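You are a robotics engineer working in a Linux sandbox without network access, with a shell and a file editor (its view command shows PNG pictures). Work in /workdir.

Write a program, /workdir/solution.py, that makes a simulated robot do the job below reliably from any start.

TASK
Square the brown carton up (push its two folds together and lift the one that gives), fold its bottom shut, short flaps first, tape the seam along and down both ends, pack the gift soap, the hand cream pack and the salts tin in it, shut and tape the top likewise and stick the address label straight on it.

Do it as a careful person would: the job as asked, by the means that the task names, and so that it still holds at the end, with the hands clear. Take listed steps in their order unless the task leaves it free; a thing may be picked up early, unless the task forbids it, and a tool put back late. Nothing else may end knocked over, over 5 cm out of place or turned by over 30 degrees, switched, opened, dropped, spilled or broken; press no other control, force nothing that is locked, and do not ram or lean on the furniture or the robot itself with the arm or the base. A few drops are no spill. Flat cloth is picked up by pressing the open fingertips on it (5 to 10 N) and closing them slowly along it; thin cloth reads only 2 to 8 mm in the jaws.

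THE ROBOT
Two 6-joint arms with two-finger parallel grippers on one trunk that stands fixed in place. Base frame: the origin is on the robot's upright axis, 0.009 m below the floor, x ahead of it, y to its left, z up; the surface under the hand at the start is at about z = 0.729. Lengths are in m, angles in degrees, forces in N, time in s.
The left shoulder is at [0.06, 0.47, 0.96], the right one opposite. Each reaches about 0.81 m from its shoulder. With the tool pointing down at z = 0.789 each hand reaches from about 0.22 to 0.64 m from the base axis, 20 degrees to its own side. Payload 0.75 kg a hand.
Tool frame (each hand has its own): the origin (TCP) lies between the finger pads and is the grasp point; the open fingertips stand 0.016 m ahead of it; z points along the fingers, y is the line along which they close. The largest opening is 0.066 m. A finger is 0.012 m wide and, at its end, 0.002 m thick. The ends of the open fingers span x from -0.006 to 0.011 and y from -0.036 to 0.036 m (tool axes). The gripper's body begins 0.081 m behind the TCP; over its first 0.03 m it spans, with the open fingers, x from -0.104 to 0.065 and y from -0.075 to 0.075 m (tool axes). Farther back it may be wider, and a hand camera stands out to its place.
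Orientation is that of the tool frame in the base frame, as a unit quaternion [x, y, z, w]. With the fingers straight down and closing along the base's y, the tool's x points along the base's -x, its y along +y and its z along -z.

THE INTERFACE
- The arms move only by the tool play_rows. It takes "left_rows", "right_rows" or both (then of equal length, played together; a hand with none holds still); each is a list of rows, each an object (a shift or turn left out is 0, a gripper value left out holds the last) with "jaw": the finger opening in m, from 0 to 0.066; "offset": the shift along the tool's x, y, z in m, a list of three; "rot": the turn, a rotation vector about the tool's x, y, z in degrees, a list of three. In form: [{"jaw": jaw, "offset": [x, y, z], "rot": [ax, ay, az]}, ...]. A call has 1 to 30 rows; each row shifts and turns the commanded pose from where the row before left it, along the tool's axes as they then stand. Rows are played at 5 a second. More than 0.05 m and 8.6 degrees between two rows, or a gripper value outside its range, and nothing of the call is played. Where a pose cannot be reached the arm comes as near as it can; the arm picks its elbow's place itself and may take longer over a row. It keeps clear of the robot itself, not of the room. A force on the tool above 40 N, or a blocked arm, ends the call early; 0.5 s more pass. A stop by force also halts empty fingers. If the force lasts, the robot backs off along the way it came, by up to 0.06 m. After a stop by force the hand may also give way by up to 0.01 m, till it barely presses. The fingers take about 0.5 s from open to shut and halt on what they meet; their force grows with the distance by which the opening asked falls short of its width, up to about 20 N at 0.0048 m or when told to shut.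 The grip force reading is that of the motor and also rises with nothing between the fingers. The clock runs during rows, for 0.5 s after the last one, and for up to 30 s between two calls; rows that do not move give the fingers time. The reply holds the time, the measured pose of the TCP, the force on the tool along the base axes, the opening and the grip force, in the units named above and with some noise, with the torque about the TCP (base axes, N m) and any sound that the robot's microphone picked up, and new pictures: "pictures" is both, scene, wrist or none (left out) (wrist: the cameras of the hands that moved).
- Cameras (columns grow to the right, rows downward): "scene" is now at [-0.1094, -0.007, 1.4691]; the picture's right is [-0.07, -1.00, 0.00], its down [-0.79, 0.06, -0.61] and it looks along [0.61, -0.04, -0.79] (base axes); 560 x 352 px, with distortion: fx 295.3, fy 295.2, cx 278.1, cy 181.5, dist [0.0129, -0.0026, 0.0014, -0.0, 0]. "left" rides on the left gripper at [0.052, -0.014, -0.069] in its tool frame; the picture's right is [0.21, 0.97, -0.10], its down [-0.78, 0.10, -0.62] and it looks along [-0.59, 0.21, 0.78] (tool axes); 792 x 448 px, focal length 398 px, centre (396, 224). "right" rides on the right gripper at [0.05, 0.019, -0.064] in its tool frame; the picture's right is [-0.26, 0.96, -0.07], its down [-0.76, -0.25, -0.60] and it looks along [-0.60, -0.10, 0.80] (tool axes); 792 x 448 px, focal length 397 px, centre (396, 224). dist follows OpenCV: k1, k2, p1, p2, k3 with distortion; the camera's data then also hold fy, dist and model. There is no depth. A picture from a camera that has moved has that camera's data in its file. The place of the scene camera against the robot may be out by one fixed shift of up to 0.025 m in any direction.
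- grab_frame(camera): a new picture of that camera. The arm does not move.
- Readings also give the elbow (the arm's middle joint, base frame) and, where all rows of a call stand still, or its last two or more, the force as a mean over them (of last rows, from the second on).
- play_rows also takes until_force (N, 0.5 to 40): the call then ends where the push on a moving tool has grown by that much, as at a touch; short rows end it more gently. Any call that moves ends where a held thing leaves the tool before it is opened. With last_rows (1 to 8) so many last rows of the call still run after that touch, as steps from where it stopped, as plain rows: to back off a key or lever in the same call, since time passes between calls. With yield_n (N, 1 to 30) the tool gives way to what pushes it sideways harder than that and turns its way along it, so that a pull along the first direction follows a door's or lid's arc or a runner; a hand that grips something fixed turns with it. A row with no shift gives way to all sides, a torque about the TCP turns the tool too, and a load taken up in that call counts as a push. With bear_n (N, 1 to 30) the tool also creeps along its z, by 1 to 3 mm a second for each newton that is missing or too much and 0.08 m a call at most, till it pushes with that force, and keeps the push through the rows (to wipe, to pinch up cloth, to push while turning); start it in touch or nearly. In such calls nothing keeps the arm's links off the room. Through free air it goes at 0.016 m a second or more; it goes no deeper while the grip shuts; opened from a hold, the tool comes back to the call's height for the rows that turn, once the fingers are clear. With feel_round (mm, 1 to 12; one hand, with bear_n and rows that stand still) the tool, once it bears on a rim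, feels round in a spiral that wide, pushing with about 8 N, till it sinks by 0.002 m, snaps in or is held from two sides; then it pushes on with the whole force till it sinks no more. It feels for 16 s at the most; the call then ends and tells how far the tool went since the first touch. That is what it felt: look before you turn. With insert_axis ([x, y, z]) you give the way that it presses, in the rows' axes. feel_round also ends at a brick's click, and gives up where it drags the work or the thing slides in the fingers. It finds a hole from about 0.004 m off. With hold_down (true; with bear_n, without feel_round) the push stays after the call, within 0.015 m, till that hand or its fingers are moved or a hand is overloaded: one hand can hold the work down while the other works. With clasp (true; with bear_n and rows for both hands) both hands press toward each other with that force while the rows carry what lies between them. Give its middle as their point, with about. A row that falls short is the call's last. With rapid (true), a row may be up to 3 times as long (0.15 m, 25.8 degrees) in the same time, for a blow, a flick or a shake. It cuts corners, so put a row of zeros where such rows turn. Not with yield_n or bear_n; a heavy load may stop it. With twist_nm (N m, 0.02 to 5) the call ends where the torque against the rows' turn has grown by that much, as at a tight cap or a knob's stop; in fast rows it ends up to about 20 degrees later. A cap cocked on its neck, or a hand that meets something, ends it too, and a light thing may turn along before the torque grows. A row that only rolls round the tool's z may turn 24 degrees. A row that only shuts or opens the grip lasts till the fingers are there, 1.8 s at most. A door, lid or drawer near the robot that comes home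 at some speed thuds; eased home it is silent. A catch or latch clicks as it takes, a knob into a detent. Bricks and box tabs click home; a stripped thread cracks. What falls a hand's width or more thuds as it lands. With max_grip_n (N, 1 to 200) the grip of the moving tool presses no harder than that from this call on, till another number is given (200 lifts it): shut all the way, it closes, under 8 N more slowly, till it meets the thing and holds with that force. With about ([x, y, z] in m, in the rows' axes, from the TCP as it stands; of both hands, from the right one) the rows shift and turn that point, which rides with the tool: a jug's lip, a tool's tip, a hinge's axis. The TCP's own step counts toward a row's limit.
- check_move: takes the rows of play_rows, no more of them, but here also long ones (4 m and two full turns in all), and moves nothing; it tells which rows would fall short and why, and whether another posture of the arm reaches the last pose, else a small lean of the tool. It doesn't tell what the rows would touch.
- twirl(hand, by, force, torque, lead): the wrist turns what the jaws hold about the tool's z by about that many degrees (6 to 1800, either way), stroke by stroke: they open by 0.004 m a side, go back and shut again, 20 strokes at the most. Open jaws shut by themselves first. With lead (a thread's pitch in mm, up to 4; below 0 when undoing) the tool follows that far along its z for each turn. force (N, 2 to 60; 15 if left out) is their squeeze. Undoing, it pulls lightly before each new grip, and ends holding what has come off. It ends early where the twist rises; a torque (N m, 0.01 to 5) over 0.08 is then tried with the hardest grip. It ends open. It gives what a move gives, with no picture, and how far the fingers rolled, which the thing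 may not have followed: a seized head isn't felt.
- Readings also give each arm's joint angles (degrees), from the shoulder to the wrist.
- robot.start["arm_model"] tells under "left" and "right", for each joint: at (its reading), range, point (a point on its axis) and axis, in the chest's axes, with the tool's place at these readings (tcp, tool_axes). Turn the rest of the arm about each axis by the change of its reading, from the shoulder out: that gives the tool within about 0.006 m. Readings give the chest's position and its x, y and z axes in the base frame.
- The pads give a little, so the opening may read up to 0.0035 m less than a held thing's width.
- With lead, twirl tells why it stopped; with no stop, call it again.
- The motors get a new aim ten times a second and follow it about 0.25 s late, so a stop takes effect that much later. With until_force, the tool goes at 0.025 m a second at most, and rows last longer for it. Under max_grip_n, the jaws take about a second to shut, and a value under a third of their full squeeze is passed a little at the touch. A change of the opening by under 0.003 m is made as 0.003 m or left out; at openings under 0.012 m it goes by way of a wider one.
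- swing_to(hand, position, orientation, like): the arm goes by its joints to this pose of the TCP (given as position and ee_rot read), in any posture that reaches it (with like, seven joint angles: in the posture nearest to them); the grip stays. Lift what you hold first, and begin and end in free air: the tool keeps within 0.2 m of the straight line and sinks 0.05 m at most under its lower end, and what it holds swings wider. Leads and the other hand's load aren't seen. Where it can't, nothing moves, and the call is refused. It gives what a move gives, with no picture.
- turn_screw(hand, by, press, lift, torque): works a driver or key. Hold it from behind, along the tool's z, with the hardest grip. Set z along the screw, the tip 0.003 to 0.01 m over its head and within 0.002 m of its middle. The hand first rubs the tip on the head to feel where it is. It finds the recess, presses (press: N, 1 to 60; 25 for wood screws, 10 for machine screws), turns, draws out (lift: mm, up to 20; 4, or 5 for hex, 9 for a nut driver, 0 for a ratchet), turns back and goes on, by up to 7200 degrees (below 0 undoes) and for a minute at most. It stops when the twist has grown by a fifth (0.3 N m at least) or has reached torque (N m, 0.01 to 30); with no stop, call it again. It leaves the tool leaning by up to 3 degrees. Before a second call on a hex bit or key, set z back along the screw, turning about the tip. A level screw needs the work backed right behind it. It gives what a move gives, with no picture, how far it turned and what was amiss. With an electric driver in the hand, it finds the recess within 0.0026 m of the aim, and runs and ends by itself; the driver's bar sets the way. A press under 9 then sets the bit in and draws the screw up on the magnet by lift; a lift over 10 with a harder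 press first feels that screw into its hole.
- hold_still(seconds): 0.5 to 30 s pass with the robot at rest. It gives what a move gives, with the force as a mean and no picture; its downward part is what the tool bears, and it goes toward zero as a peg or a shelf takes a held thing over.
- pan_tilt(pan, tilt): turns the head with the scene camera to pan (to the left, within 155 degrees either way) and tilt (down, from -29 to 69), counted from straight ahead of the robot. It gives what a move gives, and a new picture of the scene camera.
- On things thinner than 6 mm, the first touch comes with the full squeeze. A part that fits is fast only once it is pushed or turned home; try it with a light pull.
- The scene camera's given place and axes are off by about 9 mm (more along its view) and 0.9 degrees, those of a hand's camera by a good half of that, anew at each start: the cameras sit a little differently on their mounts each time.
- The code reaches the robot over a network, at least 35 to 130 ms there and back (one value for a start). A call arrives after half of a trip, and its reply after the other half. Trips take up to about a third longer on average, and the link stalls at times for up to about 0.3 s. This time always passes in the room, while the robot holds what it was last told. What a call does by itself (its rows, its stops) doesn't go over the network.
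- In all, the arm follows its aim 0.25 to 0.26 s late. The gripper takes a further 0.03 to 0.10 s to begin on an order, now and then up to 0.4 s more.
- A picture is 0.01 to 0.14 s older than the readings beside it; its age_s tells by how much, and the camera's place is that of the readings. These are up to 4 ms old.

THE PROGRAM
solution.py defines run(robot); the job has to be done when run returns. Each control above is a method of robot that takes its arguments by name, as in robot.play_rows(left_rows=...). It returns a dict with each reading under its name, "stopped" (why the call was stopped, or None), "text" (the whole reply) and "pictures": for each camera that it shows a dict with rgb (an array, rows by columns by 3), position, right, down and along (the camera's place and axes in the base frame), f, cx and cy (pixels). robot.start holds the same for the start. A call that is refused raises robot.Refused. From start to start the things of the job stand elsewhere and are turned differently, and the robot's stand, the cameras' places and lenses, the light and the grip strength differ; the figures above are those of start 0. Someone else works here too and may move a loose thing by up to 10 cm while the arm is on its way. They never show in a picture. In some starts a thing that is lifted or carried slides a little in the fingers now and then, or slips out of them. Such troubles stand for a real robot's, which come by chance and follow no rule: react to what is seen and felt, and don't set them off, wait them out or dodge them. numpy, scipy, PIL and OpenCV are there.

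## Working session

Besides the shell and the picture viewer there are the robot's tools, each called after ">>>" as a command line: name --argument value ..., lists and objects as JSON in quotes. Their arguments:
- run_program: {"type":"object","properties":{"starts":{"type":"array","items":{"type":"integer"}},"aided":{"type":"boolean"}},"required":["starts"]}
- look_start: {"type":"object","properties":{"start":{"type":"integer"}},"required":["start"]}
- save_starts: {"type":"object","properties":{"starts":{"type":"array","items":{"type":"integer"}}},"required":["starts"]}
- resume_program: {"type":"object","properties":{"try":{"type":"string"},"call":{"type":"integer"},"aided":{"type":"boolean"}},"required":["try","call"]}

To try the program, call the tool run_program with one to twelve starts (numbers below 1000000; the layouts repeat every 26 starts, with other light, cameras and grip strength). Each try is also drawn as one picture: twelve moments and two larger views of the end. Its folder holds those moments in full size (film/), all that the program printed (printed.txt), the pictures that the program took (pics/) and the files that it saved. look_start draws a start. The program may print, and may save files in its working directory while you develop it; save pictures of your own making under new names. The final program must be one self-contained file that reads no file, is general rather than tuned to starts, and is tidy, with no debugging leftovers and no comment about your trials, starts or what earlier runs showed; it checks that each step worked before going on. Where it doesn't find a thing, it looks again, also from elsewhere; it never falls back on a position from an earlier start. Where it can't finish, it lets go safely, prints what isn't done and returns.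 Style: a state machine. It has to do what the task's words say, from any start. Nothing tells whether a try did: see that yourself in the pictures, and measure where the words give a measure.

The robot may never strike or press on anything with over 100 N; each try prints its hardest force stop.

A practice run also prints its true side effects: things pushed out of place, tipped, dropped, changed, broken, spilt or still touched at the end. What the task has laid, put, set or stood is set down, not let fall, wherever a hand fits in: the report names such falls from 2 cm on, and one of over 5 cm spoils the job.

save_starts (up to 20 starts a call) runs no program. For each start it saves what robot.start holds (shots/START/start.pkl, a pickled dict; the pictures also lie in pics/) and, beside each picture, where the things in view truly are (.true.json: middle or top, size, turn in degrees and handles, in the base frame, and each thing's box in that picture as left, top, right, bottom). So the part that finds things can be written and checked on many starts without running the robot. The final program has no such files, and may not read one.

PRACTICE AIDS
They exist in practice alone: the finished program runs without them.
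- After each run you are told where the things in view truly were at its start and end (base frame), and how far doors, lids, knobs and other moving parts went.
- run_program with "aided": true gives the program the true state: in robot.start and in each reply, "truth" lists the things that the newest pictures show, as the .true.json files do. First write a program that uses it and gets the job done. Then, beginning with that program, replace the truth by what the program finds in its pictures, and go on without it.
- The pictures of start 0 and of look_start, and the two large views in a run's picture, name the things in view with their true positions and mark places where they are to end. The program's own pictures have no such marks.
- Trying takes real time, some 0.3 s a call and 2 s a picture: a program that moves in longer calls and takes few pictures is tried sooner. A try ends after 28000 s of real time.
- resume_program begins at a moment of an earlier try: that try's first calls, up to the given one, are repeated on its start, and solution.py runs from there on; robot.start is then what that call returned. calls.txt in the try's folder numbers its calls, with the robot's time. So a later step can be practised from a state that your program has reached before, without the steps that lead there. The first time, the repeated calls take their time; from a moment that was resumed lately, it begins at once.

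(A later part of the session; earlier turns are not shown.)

View /workdir/tmp/a.png

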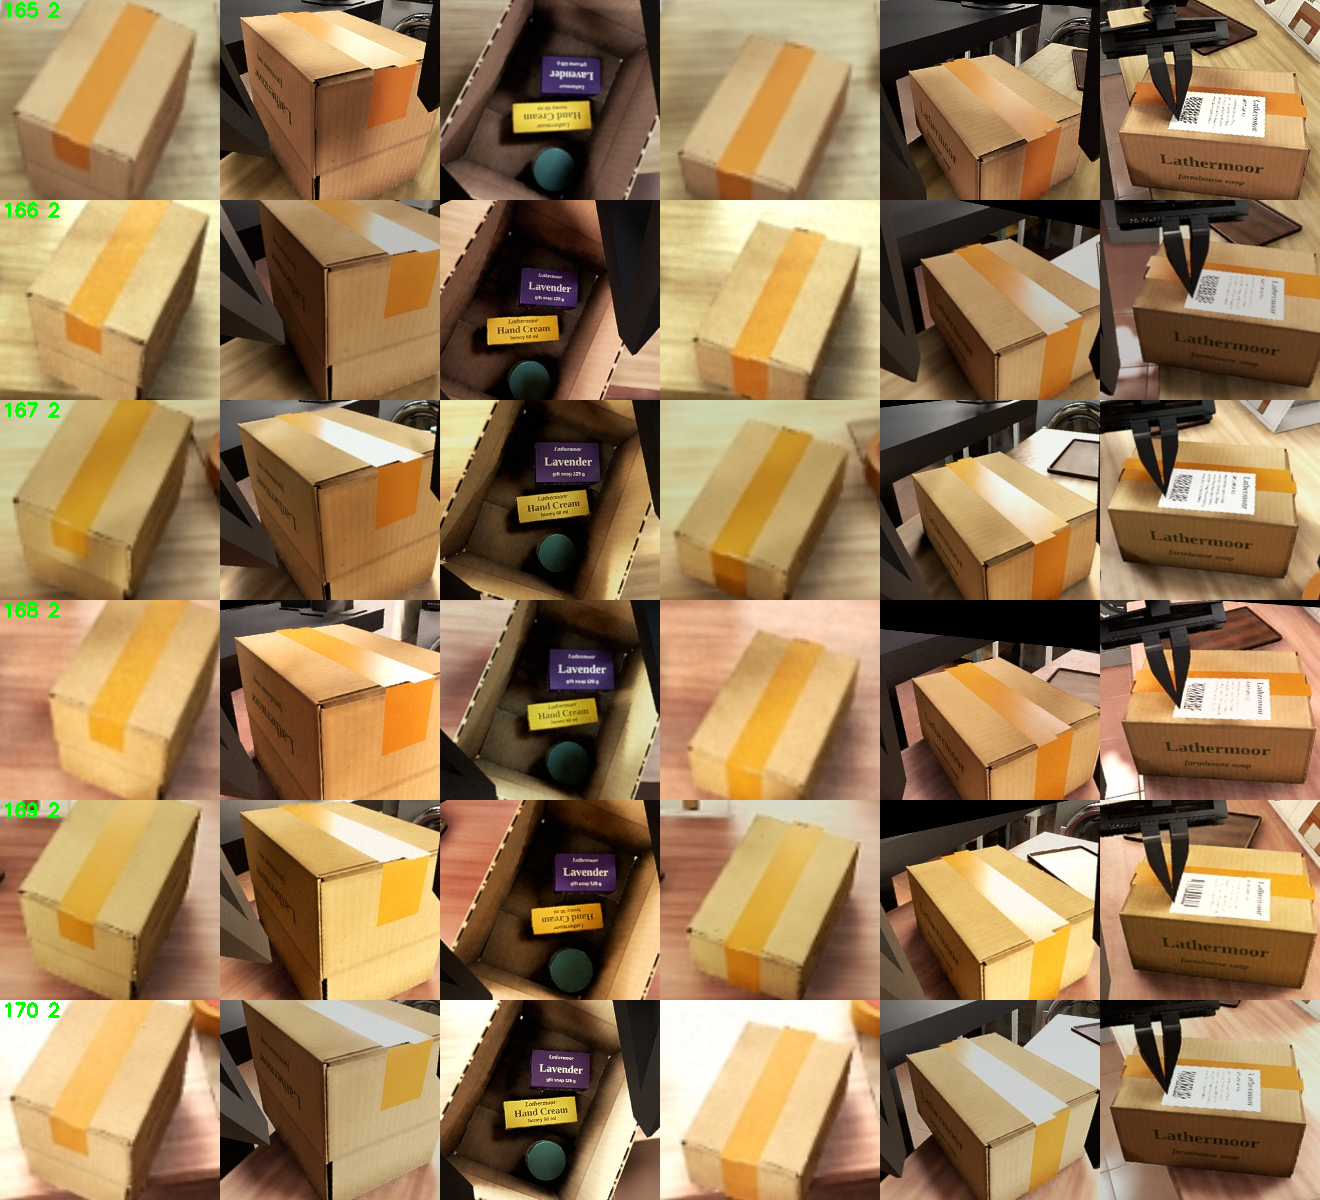

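View /workdir/tmp/b.png

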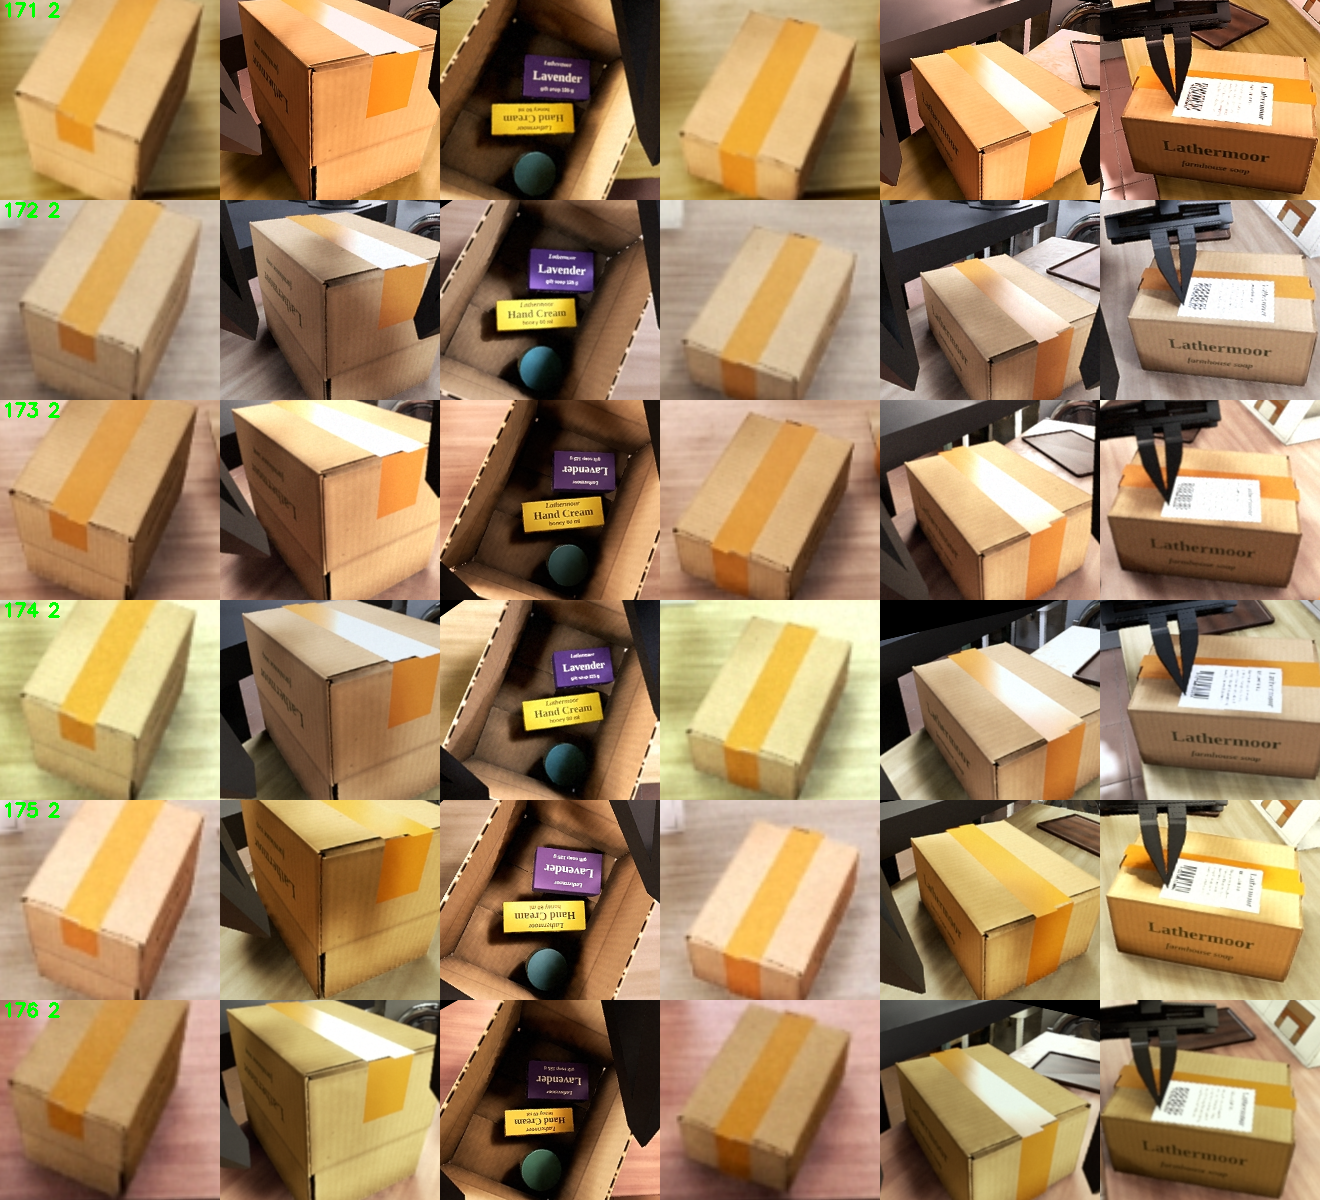

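>>> run_program --starts '[177,178,179,180,181,182,183,184,185,186,187,188]'

```text
start 177: the program ran to its end; ended at 1173 s after 750 calls; force stops 0; side effects: none; picture: runs/102_start177/film.png
truly, at the start (base frame, m): brown carton middle [0.431, 0.084, 0.729], turned -79.0 degrees; gift soap middle [0.329, 0.329, 0.748], turned -111.0 degrees; brown carton inside top [0.387, 0.075, 0.806], turned -79.0 degrees; hand cream pack middle [0.407, 0.341, 0.749], turned 88.0 degrees; salts tin middle [0.465, 0.329, 0.755], turned 169.0 degrees; address label middle [0.463, -0.415, 0.811], turned -91.0 degrees; brown carton back bottom flap middle [0.371, -0.08, 0.738], turned to 0.0 degrees (shut 90.0, open 0.0); brown carton back wall middle [0.458, -0.064, 0.738], turned to 178.0 degrees (shut 90.0, open 0.0); brown carton front bottom flap middle [0.343, 0.067, 0.729], turned to 0.0 degrees (shut 90.0, open 0.0); order tray middle [0.405, 0.326, 0.733], turned -88.0 degrees; brown carton left bottom flap middle [0.341, 0.102, 0.736], turned to 0.0 degrees (shut 90.0, open 0.0); brown carton left wall middle [0.424, 0.118, 0.736], turned to 2.0 degrees (shut 90.0, open 0.0); brown carton back top flap middle [0.546, -0.047, 0.738], turned to 0.0 degrees (shut 90.0, open 0.0); red tape gun middle [0.46, -0.27, 0.764], turned -1.0 degrees; brown carton front top flap middle [0.518, 0.1, 0.729], turned to 0.0 degrees (shut 90.0, open 0.0); carton leaflet middle [0.703, 0.339, 0.86], turned -88.0 degrees
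truly, at the end (base frame, m): brown carton middle [0.421, 0.054, 0.78], turned -25.0 degrees; address label middle [0.386, -0.047, 0.832], turned -115.0 degrees; brown carton back top flap middle [0.379, -0.053, 0.83], turned to 90.1 degrees (shut 90.0, open 0.0); red tape gun middle [0.458, -0.272, 0.764], turned 5.0 degrees; brown carton back wall middle [0.363, -0.088, 0.78], turned to 92.6 degrees (shut 90.0, open 0.0); order tray middle [0.405, 0.326, 0.733], turned -88.0 degrees; tape board middle [0.46, -0.345, 0.731], turned -91.0 degrees; label feeder middle [0.489, -0.416, 0.773], turned -91.0 degrees; brown carton left top flap middle [0.326, 0.015, 0.827], turned to 89.9 degrees (shut 90.0, open 0.0); brown carton front top flap middle [0.405, 0.019, 0.83], turned to 90.2 degrees (shut 90.0, open 0.0); brown carton right top flap middle [0.458, -0.049, 0.827], turned to 89.9 degrees (shut 90.0, open 0.0); brown carton left wall middle [0.291, 0.03, 0.78], turned to 87.4 degrees (shut 90.0, open 0.0); brown carton right wall middle [0.494, -0.064, 0.78], turned to 87.4 degrees (shut 90.0, open 0.0)
truly, parts that move: brown carton back bottom flap turns from 90 (shut) to 0 (open) degrees: 0 at the start, -5.9 to 90.3 on the way, 90 at the end; brown carton back wall turns from 90 (shut) to 0 (open) degrees: 178 at the start, 45 to 178 on the way, 92.6 at the end; brown carton front bottom flap turns from 90 (shut) to 0 (open) degrees: 0 at the start, 0 to 90.3 on the way, 90 at the end; brown carton left bottom flap turns from 90 (shut) to 0 (open) degrees: 0 at the start, 0 to 145.4 on the way, 89.8 at the end; brown carton left wall turns from 90 (shut) to 0 (open) degrees: 2 at the start, 2 to 135 on the way, 87.4 at the end; brown carton back top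 flap turns from 90 (shut) to 0 (open) degrees: 0 at the start, -1 to 90.1 on the way, 90.1 at the end; brown carton front top flap turns from 90 (shut) to 0 (open) degrees: 0 at the start, -0.8 to 90.3 on the way, 90.2 at the end; brown carton left top flap turns from 90 (shut) to 0 (open) degrees: 0 at the start, 0 to 126.5 on the way, 89.9 at the end

start 178: the program ran to its end; ended at 1145 s after 756 calls; force stops 0; side effects: none; picture: runs/102_start178/film.png
truly, at the start (base frame, m): brown carton middle [0.456, 0.044, 0.714], turned -83.0 degrees; gift soap middle [0.354, 0.282, 0.734], turned -12.0 degrees; brown carton inside top [0.412, 0.039, 0.791], turned -83.0 degrees; hand cream pack middle [0.42, 0.352, 0.734], turned 159.0 degrees; salts tin middle [0.426, 0.411, 0.741], turned -12.0 degrees; address label middle [0.484, -0.452, 0.796], turned -85.0 degrees; brown carton back bottom flap middle [0.387, -0.116, 0.723], turned to 0.0 degrees (shut 90.0, open 0.0); brown carton back wall middle [0.476, -0.104, 0.723], turned to 178.0 degrees (shut 90.0, open 0.0); brown carton front bottom flap middle [0.368, 0.033, 0.714], turned to 0.0 degrees (shut 90.0, open 0.0); brown carton left bottom flap middle [0.367, 0.068, 0.721], turned to 0.0 degrees (shut 90.0, open 0.0); brown carton left wall middle [0.452, 0.079, 0.721], turned to 2.0 degrees (shut 90.0, open 0.0); order tray middle [0.41, 0.34, 0.718], turned -27.0 degrees; brown carton back top flap middle [0.564, -0.093, 0.723], turned to 0.0 degrees (shut 90.0, open 0.0); red tape gun middle [0.465, -0.308, 0.749], turned 5.0 degrees; brown carton front top flap middle [0.544, 0.056, 0.714], turned to 0.0 degrees (shut 90.0, open 0.0); brown carton left top flap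 middle [0.536, 0.09, 0.721], turned to 0.0 degrees (shut 90.0, open 0.0)
truly, at the end (base frame, m): brown carton middle [0.414, 0.058, 0.765], turned -23.0 degrees; address label middle [0.383, -0.042, 0.817], turned -114.0 degrees; brown carton back top flap middle [0.374, -0.05, 0.815], turned to 90.2 degrees (shut 90.0, open 0.0); order tray middle [0.41, 0.34, 0.718], turned -27.0 degrees; red tape gun middle [0.468, -0.314, 0.749], turned 6.0 degrees; brown carton left top flap middle [0.319, 0.017, 0.812], turned to 89.9 degrees (shut 90.0, open 0.0); brown carton front top flap middle [0.399, 0.023, 0.815], turned to 90.2 degrees (shut 90.0, open 0.0); brown carton back wall middle [0.359, -0.085, 0.765], turned to 92.6 degrees (shut 90.0, open 0.0); brown carton left wall middle [0.284, 0.03, 0.765], turned to 87.4 degrees (shut 90.0, open 0.0); tape board middle [0.473, -0.383, 0.716], turned -85.0 degrees; brown carton right top flap middle [0.454, -0.044, 0.812], turned to 89.9 degrees (shut 90.0, open 0.0); label feeder middle [0.51, -0.45, 0.758], turned -85.0 degrees; brown carton right wall middle [0.489, -0.057, 0.765], turned to 87.4 degrees (shut 90.0, open 0.0); carton leaflet middle [0.68, 0.347, 0.845], turned -87.0 degrees
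truly, parts that move: brown carton back bottom flap turns from 90 (shut) to 0 (open) degrees: 0 at the start, -5 to 90.4 on the way, 90 at the end; brown carton back wall turns from 90 (shut) to 0 (open) degrees: 178 at the start, 45 to 178 on the way, 92.6 at the end; brown carton front bottom flap turns from 90 (shut) to 0 (open) degrees: 0 at the start, 0 to 90.3 on the way, 90 at the end; brown carton left bottom flap turns from 90 (shut) to 0 (open) degrees: 0 at the start, 0 to 145.5 on the way, 89.8 at the end; brown carton left wall turns from 90 (shut) to 0 (open) degrees: 2 at the start, 2 to 135 on the way, 87.4 at the end; brown carton back top flap turns from 90 (shut) to 0 (open) degrees: 0 at the start, -2.5 to 90.3 on the way, 90.2 at the end; brown carton front top flap turns from 90 (shut) to 0 (open) degrees: 0 at the start, 0 to 90.3 on the way, 90.2 at the end; brown carton left top flap turns from 90 (shut) to 0 (open) degrees: 0 at the start, 0 to 124.9 on the way, 89.9 at the end

start 179: the program ran to its end; ended at 1208 s after 793 calls; force stops 0; side effects: none; picture: runs/102_start179/film.png
truly, at the start (base frame, m): brown carton middle [0.406, 0.01, 0.716], turned -101.0 degrees; gift soap middle [0.476, 0.282, 0.736], turned 121.0 degrees; brown carton inside top [0.362, 0.019, 0.793], turned -101.0 degrees; hand cream pack middle [0.399, 0.272, 0.737], turned -55.0 degrees; salts tin middle [0.318, 0.258, 0.74], turned -94.0 degrees; address label middle [0.353, -0.46, 0.798], turned -99.0 degrees; order tray middle [0.401, 0.272, 0.72], turned 83.0 degrees; brown carton back wall middle [0.377, -0.137, 0.725], turned to 178.0 degrees (shut 90.0, open 0.0); brown carton back bottom flap middle [0.29, -0.12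, 0.725], turned to 0.0 degrees (shut 90.0, open 0.0); brown carton left bottom flap middle [0.33, 0.061, 0.723], turned to 0.0 degrees (shut 90.0, open 0.0); brown carton back top flap middle [0.465, -0.154, 0.725], turned to 0.0 degrees (shut 90.0, open 0.0); brown carton left wall middle [0.413, 0.045, 0.723], turned to 2.0 degrees (shut 90.0, open 0.0); red tape gun middle [0.368, -0.315, 0.751], turned -9.0 degrees; brown carton front bottom flap middle [0.319, 0.027, 0.716], turned to 0.0 degrees (shut 90.0, open 0.0); brown carton left top flap middle [0.496, 0.029, 0.723], turned to 0.0 degrees (shut 90.0, open 0.0); brown carton front top flap middle [0.493, -0.007, 0.716], turned to 0.0 degrees (shut 90.0, open 0.0)
truly, at the end (base frame, m): brown carton middle [0.415, 0.06, 0.767], turned -21.0 degrees; address label middle [0.384, -0.042, 0.819], turned -111.0 degrees; red tape gun middle [0.366, -0.316, 0.751], turned -9.0 degrees; label feeder middle [0.379, -0.464, 0.76], turned -99.0 degrees; order tray middle [0.401, 0.272, 0.72], turned 83.0 degrees; tape board middle [0.359, -0.39, 0.718], turned -99.0 degrees; brown carton left top flap middle [0.322, 0.016, 0.814], turned to 89.9 degrees (shut 90.0, open 0.0); brown carton front top flap middle [0.401, 0.025, 0.817], turned to 90.2 degrees (shut 90.0, open 0.0); brown carton back top flap middle [0.379, -0.049, 0.817], turned to 90.2 degrees (shut 90.0, open 0.0); brown carton back wall middle [0.365, -0.085, 0.767], turned to 92.5 degrees (shut 90.0, open 0.0); brown carton left wall middle [0.286, 0.029, 0.767], turned to 87.5 degrees (shut 90.0, open 0.0); brown carton right top flap middle [0.458, -0.041, 0.814], turned to 89.9 degrees (shut 90.0, open 0.0); brown carton right wall middle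 [0.494, -0.053, 0.767], turned to 87.5 degrees (shut 90.0, open 0.0)
truly, parts that move: brown carton back wall turns from 90 (shut) to 0 (open) degrees: 178 at the start, 45 to 178 on the way, 92.5 at the end; brown carton back bottom flap turns from 90 (shut) to 0 (open) degrees: 0 at the start, -5.9 to 90.3 on the way, 90 at the end; brown carton left bottom flap turns from 90 (shut) to 0 (open) degrees: 0 at the start, 0 to 146.4 on the way, 89.8 at the end; brown carton back top flap turns from 90 (shut) to 0 (open) degrees: 0 at the start, -1.4 to 90.3 on the way, 90.2 at the end; brown carton left wall turns from 90 (shut) to 0 (open) degrees: 2 at the start, 2 to 135 on the way, 87.5 at the end; brown carton front bottom flap turns from 90 (shut) to 0 (open) degrees: 0 at the start, 0 to 90.3 on the way, 90 at the end; brown carton left top flap turns from 90 (shut) to 0 (open) degrees: 0 at the start, 0 to 126.8 on the way, 89.9 at the end; brown carton front top flap turns from 90 (shut) to 0 (open) degrees: 0 at the start, 0 to 90.3 on the way, 90.2 at the end

start 180: the program ran to its end; ended at 1171 s after 757 calls; force stops 0; side effects: none; picture: runs/102_start180/film.png
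truly, at the start (base frame, m): brown carton middle [0.5, 0.024, 0.722], turned -103.0 degrees; gift soap middle [0.386, 0.313, 0.741], turned 54.0 degrees; brown carton inside top [0.456, 0.034, 0.799], turned -103.0 degrees; hand cream pack middle [0.46, 0.309, 0.742], turned 59.0 degrees; salts tin middle [0.522, 0.254, 0.748], turned 169.0 degrees; address label middle [0.449, -0.477, 0.803], turned -96.0 degrees; brown carton back bottom flap middle [0.38, -0.102, 0.731], turned to 0.0 degrees (shut 90.0, open 0.0); brown carton back wall middle [0.466, -0.122, 0.731], turned to 178.0 degrees (shut 90.0, open 0.0); brown carton back top flap middle [0.553, -0.141, 0.731], turned to 0.0 degrees (shut 90.0, open 0.0); red tape gun middle [0.458, -0.332, 0.757], turned -6.0 degrees; brown carton front bottom flap middle [0.413, 0.044, 0.722], turned to 0.0 degrees (shut 90.0, open 0.0); brown carton left bottom flap middle [0.425, 0.078, 0.728], turned to 0.0 degrees (shut 90.0, open 0.0); brown carton left wall middle [0.508, 0.059, 0.728], turned to 2.0 degrees (shut 90.0, open 0.0); brown carton front top flap middle [0.586, 0.005, 0.722], turned to 0.0 degrees (shut 90.0, open 0.0); order tray middle [0.468, 0.293, 0.726], turned -106.0 degrees; tape board middle [0.451, -0.407, 0.724], turned -96.0 degrees
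truly, at the end (base frame, m): brown carton middle [0.419, 0.059, 0.773], turned -24.0 degrees; address label middle [0.384, -0.044, 0.825], turned -114.0 degrees; red tape gun middle [0.46, -0.328, 0.757], turned -3.0 degrees; brown carton back top flap middle [0.377, -0.049, 0.823], turned to 90.2 degrees (shut 90.0, open 0.0); brown carton left top flap middle [0.324, 0.019, 0.819], turned to 89.9 degrees (shut 90.0, open 0.0); brown carton back wall middle [0.361, -0.084, 0.772], turned to 92.6 degrees (shut 90.0, open 0.0); brown carton front top flap middle [0.403, 0.024, 0.823], turned to 90.2 degrees (shut 90.0, open 0.0); order tray middle [0.468, 0.293, 0.726], turned -106.0 degrees; brown carton left wall middle [0.288, 0.034, 0.773], turned to 87.4 degrees (shut 90.0, open 0.0); tape board middle [0.451, -0.407, 0.724], turned -96.0 degrees; brown carton right top flap middle [0.457, -0.044, 0.819], turned to 89.9 degrees (shut 90.0, open 0.0); label feeder middle [0.475, -0.48, 0.766], turned -96.0 degrees; brown carton right wall middle [0.492, -0.059, 0.773], turned to 87.4 degrees (shut 90.0, open 0.0); brown carton back bottom flap middle [0.377, -0.049, 0.722], turned to 90.0 degrees (shut 90.0, open 0.0)
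truly, parts that move: brown carton back bottom flap turns from 90 (shut) to 0 (open) degrees: 0 at the start, -5.5 to 90.3 on the way, 90 at the end; brown carton back wall turns from 90 (shut) to 0 (open) degrees: 178 at the start, 45 to 178 on the way, 92.6 at the end; brown carton back top flap turns from 90 (shut) to 0 (open) degrees: 0 at the start, -2.2 to 90.3 on the way, 90.2 at the end; brown carton front bottom flap turns from 90 (shut) to 0 (open) degrees: 0 at the start, 0 to 90.3 on the way, 90 at the end; brown carton left bottom flap turns from 90 (shut) to 0 (open) degrees: 0 at the start, 0 to 143.7 on the way, 89.8 at the end; brown carton left wall turns from 90 (shut) to 0 (open) degrees: 2 at the start, 2 to 135 on the way, 87.4 at the end; brown carton front top flap turns from 90 (shut) to 0 (open) degrees: 0 at the start, -0.1 to 90.3 on the way, 90.2 at the end; brown carton left top flap turns from 90 (shut) to 0 (open) degrees: 0 at the start, 0 to 126.9 on the way, 89.9 at the end

start 181: the program ran to its end; ended at 1175 s after 765 calls; force stops 0; side effects: none; picture: runs/102_start181/film.png
truly, at the start (base frame, m): brown carton middle [0.417, 0.064, 0.724], turned -91.0 degrees; gift soap middle [0.394, 0.291, 0.744], turned 26.0 degrees; brown carton inside top [0.372, 0.065, 0.801], turned -91.0 degrees; hand cream pack middle [0.47, 0.323, 0.744], turned -69.0 degrees; salts tin middle [0.526, 0.349, 0.748], turned 30.0 degrees; address label middle [0.435, -0.448, 0.805], turned -97.0 degrees; brown carton back bottom flap middle [0.326, -0.084, 0.733], turned to 0.0 degrees (shut 90.0, open 0.0); brown carton front bottom flap middle [0.328, 0.066, 0.724], turned to 0.0 degrees (shut 90.0, open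 0.0); brown carton back wall middle [0.415, -0.086, 0.733], turned to 178.0 degrees (shut 90.0, open 0.0); brown carton left bottom flap middle [0.333, 0.101, 0.73], turned to 0.0 degrees (shut 90.0, open 0.0); brown carton left wall middle [0.418, 0.099, 0.73], turned to 2.0 degrees (shut 90.0, open 0.0); order tray middle [0.468, 0.322, 0.728], turned -72.0 degrees; brown carton back top flap middle [0.504, -0.087, 0.733], turned to 0.0 degrees (shut 90.0, open 0.0); brown carton front top flap middle [0.506, 0.063, 0.724], turned to 0.0 degrees (shut 90.0, open 0.0); brown carton left top flap middle [0.502, 0.098, 0.73], turned to 0.0 degrees (shut 90.0, open 0.0); red tape gun middle [0.446, -0.303, 0.759], turned -7.0 degrees
truly, at the end (base frame, m): brown carton middle [0.415, 0.061, 0.775], turned -24.0 degrees; address label middle [0.38, -0.039, 0.827], turned -114.0 degrees; brown carton left top flap middle [0.32, 0.021, 0.821], turned to 89.9 degrees (shut 90.0, open 0.0); red tape gun middle [0.452, -0.302, 0.759], turned -5.0 degrees; brown carton front top flap middle [0.399, 0.026, 0.825], turned to 90.2 degrees (shut 90.0, open 0.0); brown carton back top flap middle [0.374, -0.047, 0.825], turned to 90.2 degrees (shut 90.0, open 0.0); brown carton back wall middle [0.358, -0.082, 0.774], turned to 92.6 degrees (shut 90.0, open 0.0); brown carton left wall middle [0.284, 0.035, 0.775], turned to 87.4 degrees (shut 90.0, open 0.0); tape board middle [0.439, -0.377, 0.726], turned -97.0 degrees; label feeder middle [0.461, -0.451, 0.768], turned -97.0 degrees; order tray middle [0.464, 0.321, 0.728], turned -73.0 degrees; brown carton right top flap middle [0.453, -0.042, 0.821], turned to 89.9 degrees (shut 90.0, open 0.0); brown carton right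 wall middle [0.489, -0.056, 0.775], turned to 87.4 degrees (shut 90.0, open 0.0); brown carton back bottom flap middle [0.374, -0.047, 0.724], turned to 90.0 degrees (shut 90.0, open 0.0)
truly, parts that move: brown carton back bottom flap turns from 90 (shut) to 0 (open) degrees: 0 at the start, -7.3 to 90.4 on the way, 90 at the end; brown carton front bottom flap turns from 90 (shut) to 0 (open) degrees: 0 at the start, 0 to 90.3 on the way, 90 at the end; brown carton back wall turns from 90 (shut) to 0 (open) degrees: 178 at the start, 45 to 178 on the way, 92.6 at the end; brown carton left bottom flap turns from 90 (shut) to 0 (open) degrees: 0 at the start, 0 to 145.3 on the way, 89.8 at the end; brown carton left wall turns from 90 (shut) to 0 (open) degrees: 2 at the start, 2 to 135 on the way, 87.4 at the end; brown carton back top flap turns from 90 (shut) to 0 (open) degrees: 0 at the start, -4.2 to 90.3 on the way, 90.2 at the end; brown carton front top flap turns from 90 (shut) to 0 (open) degrees: 0 at the start, -0.4 to 90.3 on the way, 90.2 at the end; brown carton left top flap turns from 90 (shut) to 0 (open) degrees: 0 at the start, 0 to 128.3 on the way, 89.9 at the end

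start 182: the program ran to its end; ended at 1201 s after 776 calls; force stops 0; side effects: none; picture: runs/102_start182/film.png
truly, at the start (base frame, m): brown carton middle [0.458, 0.033, 0.73], turned -91.0 degrees; gift soap middle [0.401, 0.359, 0.749], turned 91.0 degrees; brown carton inside top [0.413, 0.034, 0.807], turned -91.0 degrees; hand cream pack middle [0.465, 0.311, 0.751], turned 53.0 degrees; salts tin middle [0.511, 0.267, 0.757], turned 169.0 degrees; address label middle [0.424, -0.449, 0.812], turned -96.0 degrees; brown carton left bottom flap middle [0.374, 0.07, 0.737], turned to 0.0 degrees (shut 90.0, open 0.0); order tray middle [0.467, 0.329, 0.735], turned -131.0 degrees; brown carton left wall middle [0.459, 0.068, 0.737], turned to 2.0 degrees (shut 90.0, open 0.0); brown carton back bottom flap middle [0.367, -0.115, 0.74], turned to 0.0 degrees (shut 90.0, open 0.0); brown carton front bottom flap middle [0.369, 0.035, 0.73], turned to 0.0 degrees (shut 90.0, open 0.0); brown carton back wall middle [0.456, -0.117, 0.74], turned to 178.0 degrees (shut 90.0, open 0.0); brown carton left top flap middle [0.544, 0.067, 0.737], turned to 0.0 degrees (shut 90.0, open 0.0); brown carton front top flap middle [0.547, 0.032, 0.73], turned to 0.0 degrees (shut 90.0, open 0.0); red tape gun middle [0.432, -0.304, 0.766], turned -6.0 degrees; brown carton back top flap middle [0.544, -0.118, 0.74], turned to 0.0 degrees (shut 90.0, open 0.0)
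truly, at the end (base frame, m): brown carton middle [0.425, 0.057, 0.781], turned -26.0 degrees; address label middle [0.386, -0.042, 0.834], turned -116.0 degrees; red tape gun middle [0.429, -0.306, 0.766], turned 3.0 degrees; brown carton back top flap middle [0.38, -0.05, 0.832], turned to 90.2 degrees (shut 90.0, open 0.0); brown carton left top flap middle [0.329, 0.02, 0.828], turned to 89.9 degrees (shut 90.0, open 0.0); brown carton back wall middle [0.364, -0.084, 0.781], turned to 92.6 degrees (shut 90.0, open 0.0); brown carton front top flap middle [0.408, 0.023, 0.832], turned to 90.2 degrees (shut 90.0, open 0.0); tape board middle [0.426, -0.379, 0.733], turned -96.0 degrees; label feeder middle [0.45, -0.452, 0.774], turned -96.0 degrees; order tray middle [0.467, 0.329, 0.735], turned -131.0 degrees; brown carton left wall middle [0.293, 0.035, 0.781], turned to 87.4 degrees (shut 90.0, open 0.0); brown carton right top flap middle [0.46, -0.047, 0.828], turned to 89.9 degrees (shut 90.0, open 0.0); brown carton right wall middle [0.495, -0.062, 0.781], turned to 87.4 degrees (shut 90.0, open 0.0)
truly, parts that move: brown carton left bottom flap turns from 90 (shut) to 0 (open) degrees: 0 at the start, 0 to 145.3 on the way, 89.8 at the end; brown carton left wall turns from 90 (shut) to 0 (open) degrees: 2 at the start, 2 to 135 on the way, 87.4 at the end; brown carton back bottom flap turns from 90 (shut) to 0 (open) degrees: 0 at the start, -6.4 to 90.3 on the way, 90 at the end; brown carton front bottom flap turns from 90 (shut) to 0 (open) degrees: 0 at the start, 0 to 90.3 on the way, 90 at the end; brown carton back wall turns from 90 (shut) to 0 (open) degrees: 178 at the start, 45 to 178 on the way, 92.6 at the end; brown carton left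 top flap turns from 90 (shut) to 0 (open) degrees: 0 at the start, 0 to 125.2 on the way, 89.9 at the end; brown carton front top flap turns from 90 (shut) to 0 (open) degrees: 0 at the start, -0.1 to 90.3 on the way, 90.2 at the end; brown carton back top flap turns from 90 (shut) to 0 (open) degrees: 0 at the start, -2.2 to 90.3 on the way, 90.2 at the end

start 183: the program ran to its end; ended at 1162 s after 778 calls; force stops 0; side effects: none; picture: runs/102_start183/film.png
truly, at the start (base frame, m): gift soap middle [0.273, 0.364, 0.741], turned 58.0 degrees; brown carton inside top [0.375, 0.042, 0.799], turned -95.0 degrees; hand cream pack middle [0.344, 0.342, 0.744], turned -108.0 degrees; salts tin middle [0.418, 0.321, 0.748], turned 140.0 degrees; address label middle [0.447, -0.451, 0.804], turned -88.0 degrees; brown carton back bottom flap middle [0.319, -0.104, 0.731], turned to 0.0 degrees (shut 90.0, open 0.0); order tray middle [0.355, 0.344, 0.726], turned -114.0 degrees; brown carton back wall middle [0.407, -0.111, 0.731], turned to 178.0 degrees (shut 90.0, open 0.0); carton leaflet middle [0.697, 0.323, 0.853], turned -83.0 degrees; brown carton front bottom flap middle [0.331, 0.045, 0.722], turned to 0.0 degrees (shut 90.0, open 0.0); brown carton left bottom flap middle [0.338, 0.08, 0.729], turned to 0.0 degrees (shut 90.0, open 0.0); brown carton left wall middle [0.422, 0.073, 0.729], turned to 2.0 degrees (shut 90.0, open 0.0); brown carton back top flap middle [0.496, -0.118, 0.731], turned to 0.0 degrees (shut 90.0, open 0.0); red tape gun middle [0.435, -0.306, 0.757], turned 2.0 degrees; brown carton front top flap middle [0.508, 0.031, 0.722], turned to 0.0 degrees (shut 90.0, open 0.0); brown carton left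 top flap middle [0.507, 0.066, 0.729], turned to 0.0 degrees (shut 90.0, open 0.0)
truly, at the end (base frame, m): brown carton middle [0.425, 0.056, 0.773], turned -26.0 degrees; address label middle [0.388, -0.047, 0.826], turned -117.0 degrees; red tape gun middle [0.435, -0.303, 0.757], turned 9.0 degrees; order tray middle [0.355, 0.344, 0.726], turned -114.0 degrees; brown carton left top flap middle [0.328, 0.019, 0.82], turned to 89.7 degrees (shut 90.0, open 0.0); brown carton back top flap middle [0.38, -0.051, 0.824], turned to 89.9 degrees (shut 90.0, open 0.0); brown carton front top flap middle [0.408, 0.021, 0.824], turned to 90.0 degrees (shut 90.0, open 0.0); brown carton back wall middle [0.363, -0.085, 0.773], turned to 92.6 degrees (shut 90.0, open 0.0); tape board middle [0.44, -0.381, 0.724], turned -88.0 degrees; brown carton left wall middle [0.293, 0.034, 0.773], turned to 87.4 degrees (shut 90.0, open 0.0); label feeder middle [0.473, -0.45, 0.766], turned -88.0 degrees; brown carton right top flap middle [0.46, -0.048, 0.82], turned to 89.7 degrees (shut 90.0, open 0.0); brown carton right wall middle [0.495, -0.064, 0.773], turned to 87.4 degrees (shut 90.0, open 0.0); carton leaflet middle [0.697, 0.323, 0.853], turned -83.0 degrees
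truly, parts that move: brown carton back bottom flap turns from 90 (shut) to 0 (open) degrees: 0 at the start, -5.8 to 90.3 on the way, 90 at the end; brown carton back wall turns from 90 (shut) to 0 (open) degrees: 178 at the start, 45 to 178 on the way, 92.6 at the end; brown carton front bottom flap turns from 90 (shut) to 0 (open) degrees: 0 at the start, 0 to 90.3 on the way, 90 at the end; brown carton left bottom flap turns from 90 (shut) to 0 (open) degrees: 0 at the start, 0 to 144.4 on the way, 89.8 at the end; brown carton left wall turns from 90 (shut) to 0 (open) degrees: 2 at the start, 2 to 135 on the way, 87.4 at the end; brown carton back top flap turns from 90 (shut) to 0 (open) degrees: 0 at the start, -2.2 to 90 on the way, 89.9 at the end; brown carton front top flap turns from 90 (shut) to 0 (open) degrees: 0 at the start, 0 to 90.2 on the way, 90 at the end; brown carton left top flap turns from 90 (shut) to 0 (open) degrees: 0 at the start, 0 to 126.1 on the way, 89.7 at the end
take_good: the gift soap is not to be seen

start 184: the program ran to its end; ended at 1203 s after 750 calls; force stops 0; side effects: none; picture: runs/102_start184/film.png
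truly, at the start (base frame, m): brown carton middle [0.437, 0.075, 0.727], turned -108.0 degrees; gift soap middle [0.531, 0.278, 0.745], turned 168.0 degrees; brown carton inside top [0.395, 0.089, 0.803], turned -108.0 degrees; hand cream pack middle [0.46, 0.292, 0.745], turned -97.0 degrees; salts tin middle [0.393, 0.302, 0.751], turned -108.0 degrees; address label middle [0.436, -0.504, 0.808], turned -89.0 degrees; brown carton back wall middle [0.391, -0.067, 0.736], turned to 178.0 degrees (shut 90.0, open 0.0); brown carton back bottom flap middle [0.306, -0.04, 0.736], turned to 0.0 degrees (shut 90.0, open 0.0); brown carton back top flap middle [0.475, -0.095, 0.736], turned to 0.0 degrees (shut 90.0, open 0.0); brown carton front bottom flap middle [0.353, 0.103, 0.727], turned to 0.0 degrees (shut 90.0, open 0.0); brown carton left wall middle [0.448, 0.109, 0.733], turned to 2.0 degrees (shut 90.0, open 0.0); brown carton left bottom flap middle [0.368, 0.135, 0.733], turned to 0.0 degrees (shut 90.0, open 0.0); brown carton front top flap middle [0.522, 0.048, 0.727], turned to 0.0 degrees (shut 90.0, open 0.0); order tray middle [0.457, 0.289, 0.731], turned 81.0 degrees; brown carton left top flap middle [0.529, 0.082, 0.733], turned to 0.0 degrees (shut 90.0, open 0.0); red tape gun middle [0.428, -0.358, 0.762], turned 1.0 degrees
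truly, at the end (base frame, m): brown carton middle [0.424, 0.059, 0.777], turned -26.0 degrees; address label middle [0.389, -0.048, 0.83], turned -115.0 degrees; red tape gun middle [0.427, -0.359, 0.762], turned 3.0 degrees; brown carton back top flap middle [0.38, -0.048, 0.828], turned to 90.2 degrees (shut 90.0, open 0.0); brown carton left top flap middle [0.328, 0.021, 0.824], turned to 89.9 degrees (shut 90.0, open 0.0); brown carton back wall middle [0.363, -0.083, 0.777], turned to 92.6 degrees (shut 90.0, open 0.0); brown carton front top flap middle [0.407, 0.024, 0.828], turned to 90.2 degrees (shut 90.0, open 0.0); order tray middle [0.457, 0.289, 0.731], turned 81.0 degrees; brown carton left wall middle [0.292, 0.036, 0.777], turned to 87.4 degrees (shut 90.0, open 0.0); tape board middle [0.431, -0.434, 0.729], turned -89.0 degrees; brown carton right top flap middle [0.459, -0.045, 0.824], turned to 89.9 degrees (shut 90.0, open 0.0); label feeder middle [0.462, -0.503, 0.77], turned -89.0 degrees; brown carton right wall middle [0.494, -0.06, 0.777], turned to 87.4 degrees (shut 90.0, open 0.0); brown carton back bottom flap middle [0.38, -0.048, 0.727], turned to 90.0 degrees (shut 90.0, open 0.0)
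truly, parts that move: brown carton back wall turns from 90 (shut) to 0 (open) degrees: 178 at the start, 45 to 178 on the way, 92.6 at the end; brown carton back bottom flap turns from 90 (shut) to 0 (open) degrees: 0 at the start, -7.1 to 90.3 on the way, 90 at the end; brown carton back top flap turns from 90 (shut) to 0 (open) degrees: 0 at the start, -1.6 to 90.3 on the way, 90.2 at the end; brown carton front bottom flap turns from 90 (shut) to 0 (open) degrees: 0 at the start, 0 to 90.3 on the way, 90 at the end; brown carton left wall turns from 90 (shut) to 0 (open) degrees: 2 at the start, 2 to 135 on the way, 87.4 at the end; brown carton left bottom flap turns from 90 (shut) to 0 (open) degrees: 0 at the start, 0 to 143.9 on the way, 89.8 at the end; brown carton front top flap turns from 90 (shut) to 0 (open) degrees: 0 at the start, -1.5 to 90.3 on the way, 90.2 at the end; brown carton left top flap turns from 90 (shut) to 0 (open) degrees: 0 at the start, 0 to 125.4 on the way, 89.9 at the end

start 185: the program ran to its end; ended at 1132 s after 763 calls; force stops 0; side effects: none; picture: runs/102_start185/film.png
truly, at the start (base frame, m): brown carton middle [0.4, 0.085, 0.726], turned -79.0 degrees; gift soap middle [0.499, 0.449, 0.744], turned -167.0 degrees; brown carton inside top [0.357, 0.077, 0.803], turned -79.0 degrees; hand cream pack middle [0.502, 0.371, 0.746], turned -11.0 degrees; salts tin middle [0.494, 0.311, 0.751], turned 159.0 degrees; address label middle [0.439, -0.412, 0.808], turned -84.0 degrees; brown carton back bottom flap middle [0.341, -0.079, 0.735], turned to 0.0 degrees (shut 90.0, open 0.0); order tray middle [0.502, 0.373, 0.73], turned 172.0 degrees; brown carton front bottom flap middle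 [0.313, 0.068, 0.726], turned to 0.0 degrees (shut 90.0, open 0.0); brown carton left bottom flap middle [0.31, 0.104, 0.733], turned to 0.0 degrees (shut 90.0, open 0.0); brown carton back wall middle [0.429, -0.062, 0.735], turned to 178.0 degrees (shut 90.0, open 0.0); carton leaflet middle [0.711, 0.366, 0.857], turned -90.0 degrees; brown carton left wall middle [0.394, 0.12, 0.733], turned to 2.0 degrees (shut 90.0, open 0.0); brown carton left top flap middle [0.477, 0.136, 0.733], turned to 0.0 degrees (shut 90.0, open 0.0); brown carton back top flap middle [0.516, -0.045, 0.735], turned to 0.0 degrees (shut 90.0, open 0.0); brown carton front top flap middle [0.488, 0.102, 0.726], turned to 0.0 degrees (shut 90.0, open 0.0)
truly, at the end (base frame, m): brown carton middle [0.424, 0.05, 0.777], turned -26.0 degrees; address label middle [0.385, -0.053, 0.829], turned -116.0 degrees; red tape gun middle [0.417, -0.268, 0.761], turned 7.0 degrees; brown carton left top flap middle [0.327, 0.014, 0.824], turned to 89.9 degrees (shut 90.0, open 0.0); label feeder middle [0.464, -0.409, 0.77], turned -84.0 degrees; brown carton back top flap middle [0.378, -0.056, 0.827], turned to 90.2 degrees (shut 90.0, open 0.0); tape board middle [0.426, -0.343, 0.728], turned -84.0 degrees; brown carton front top flap middle [0.407, 0.016, 0.827], turned to 90.2 degrees (shut 90.0, open 0.0); brown carton back wall middle [0.361, -0.09, 0.777], turned to 92.5 degrees (shut 90.0, open 0.0); brown carton left wall middle [0.292, 0.029, 0.777], turned to 87.5 degrees (shut 90.0, open 0.0); brown carton right top flap middle [0.458, -0.054, 0.824], turned to 89.9 degrees (shut 90.0, open 0.0); order tray middle [0.502, 0.373, 0.73], turned 172.0 degrees; brown carton right wall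 middle [0.492, -0.07, 0.777], turned to 87.5 degrees (shut 90.0, open 0.0)
truly, parts that move: brown carton back bottom flap turns from 90 (shut) to 0 (open) degrees: 0 at the start, -6.5 to 90.4 on the way, 90 at the end; brown carton front bottom flap turns from 90 (shut) to 0 (open) degrees: 0 at the start, -0.4 to 90.3 on the way, 90 at the end; brown carton left bottom flap turns from 90 (shut) to 0 (open) degrees: 0 at the start, 0 to 145.4 on the way, 89.8 at the end; brown carton back wall turns from 90 (shut) to 0 (open) degrees: 178 at the start, 45 to 178 on the way, 92.5 at the end; brown carton left wall turns from 90 (shut) to 0 (open) degrees: 2 at the start, 2 to 135 on the way, 87.5 at the end; brown carton left top flap turns from 90 (shut) to 0 (open) degrees: 0 at the start, 0 to 125.9 on the way, 89.9 at the end; brown carton back top flap turns from 90 (shut) to 0 (open) degrees: 0 at the start, -1.4 to 90.3 on the way, 90.2 at the end; brown carton front top flap turns from 90 (shut) to 0 (open) degrees: 0 at the start, -0.2 to 90.3 on the way, 90.2 at the end

start 186: the program ran to its end; ended at 1167 s after 763 calls; force stops 0; side effects: none; picture: runs/102_start186/film.png
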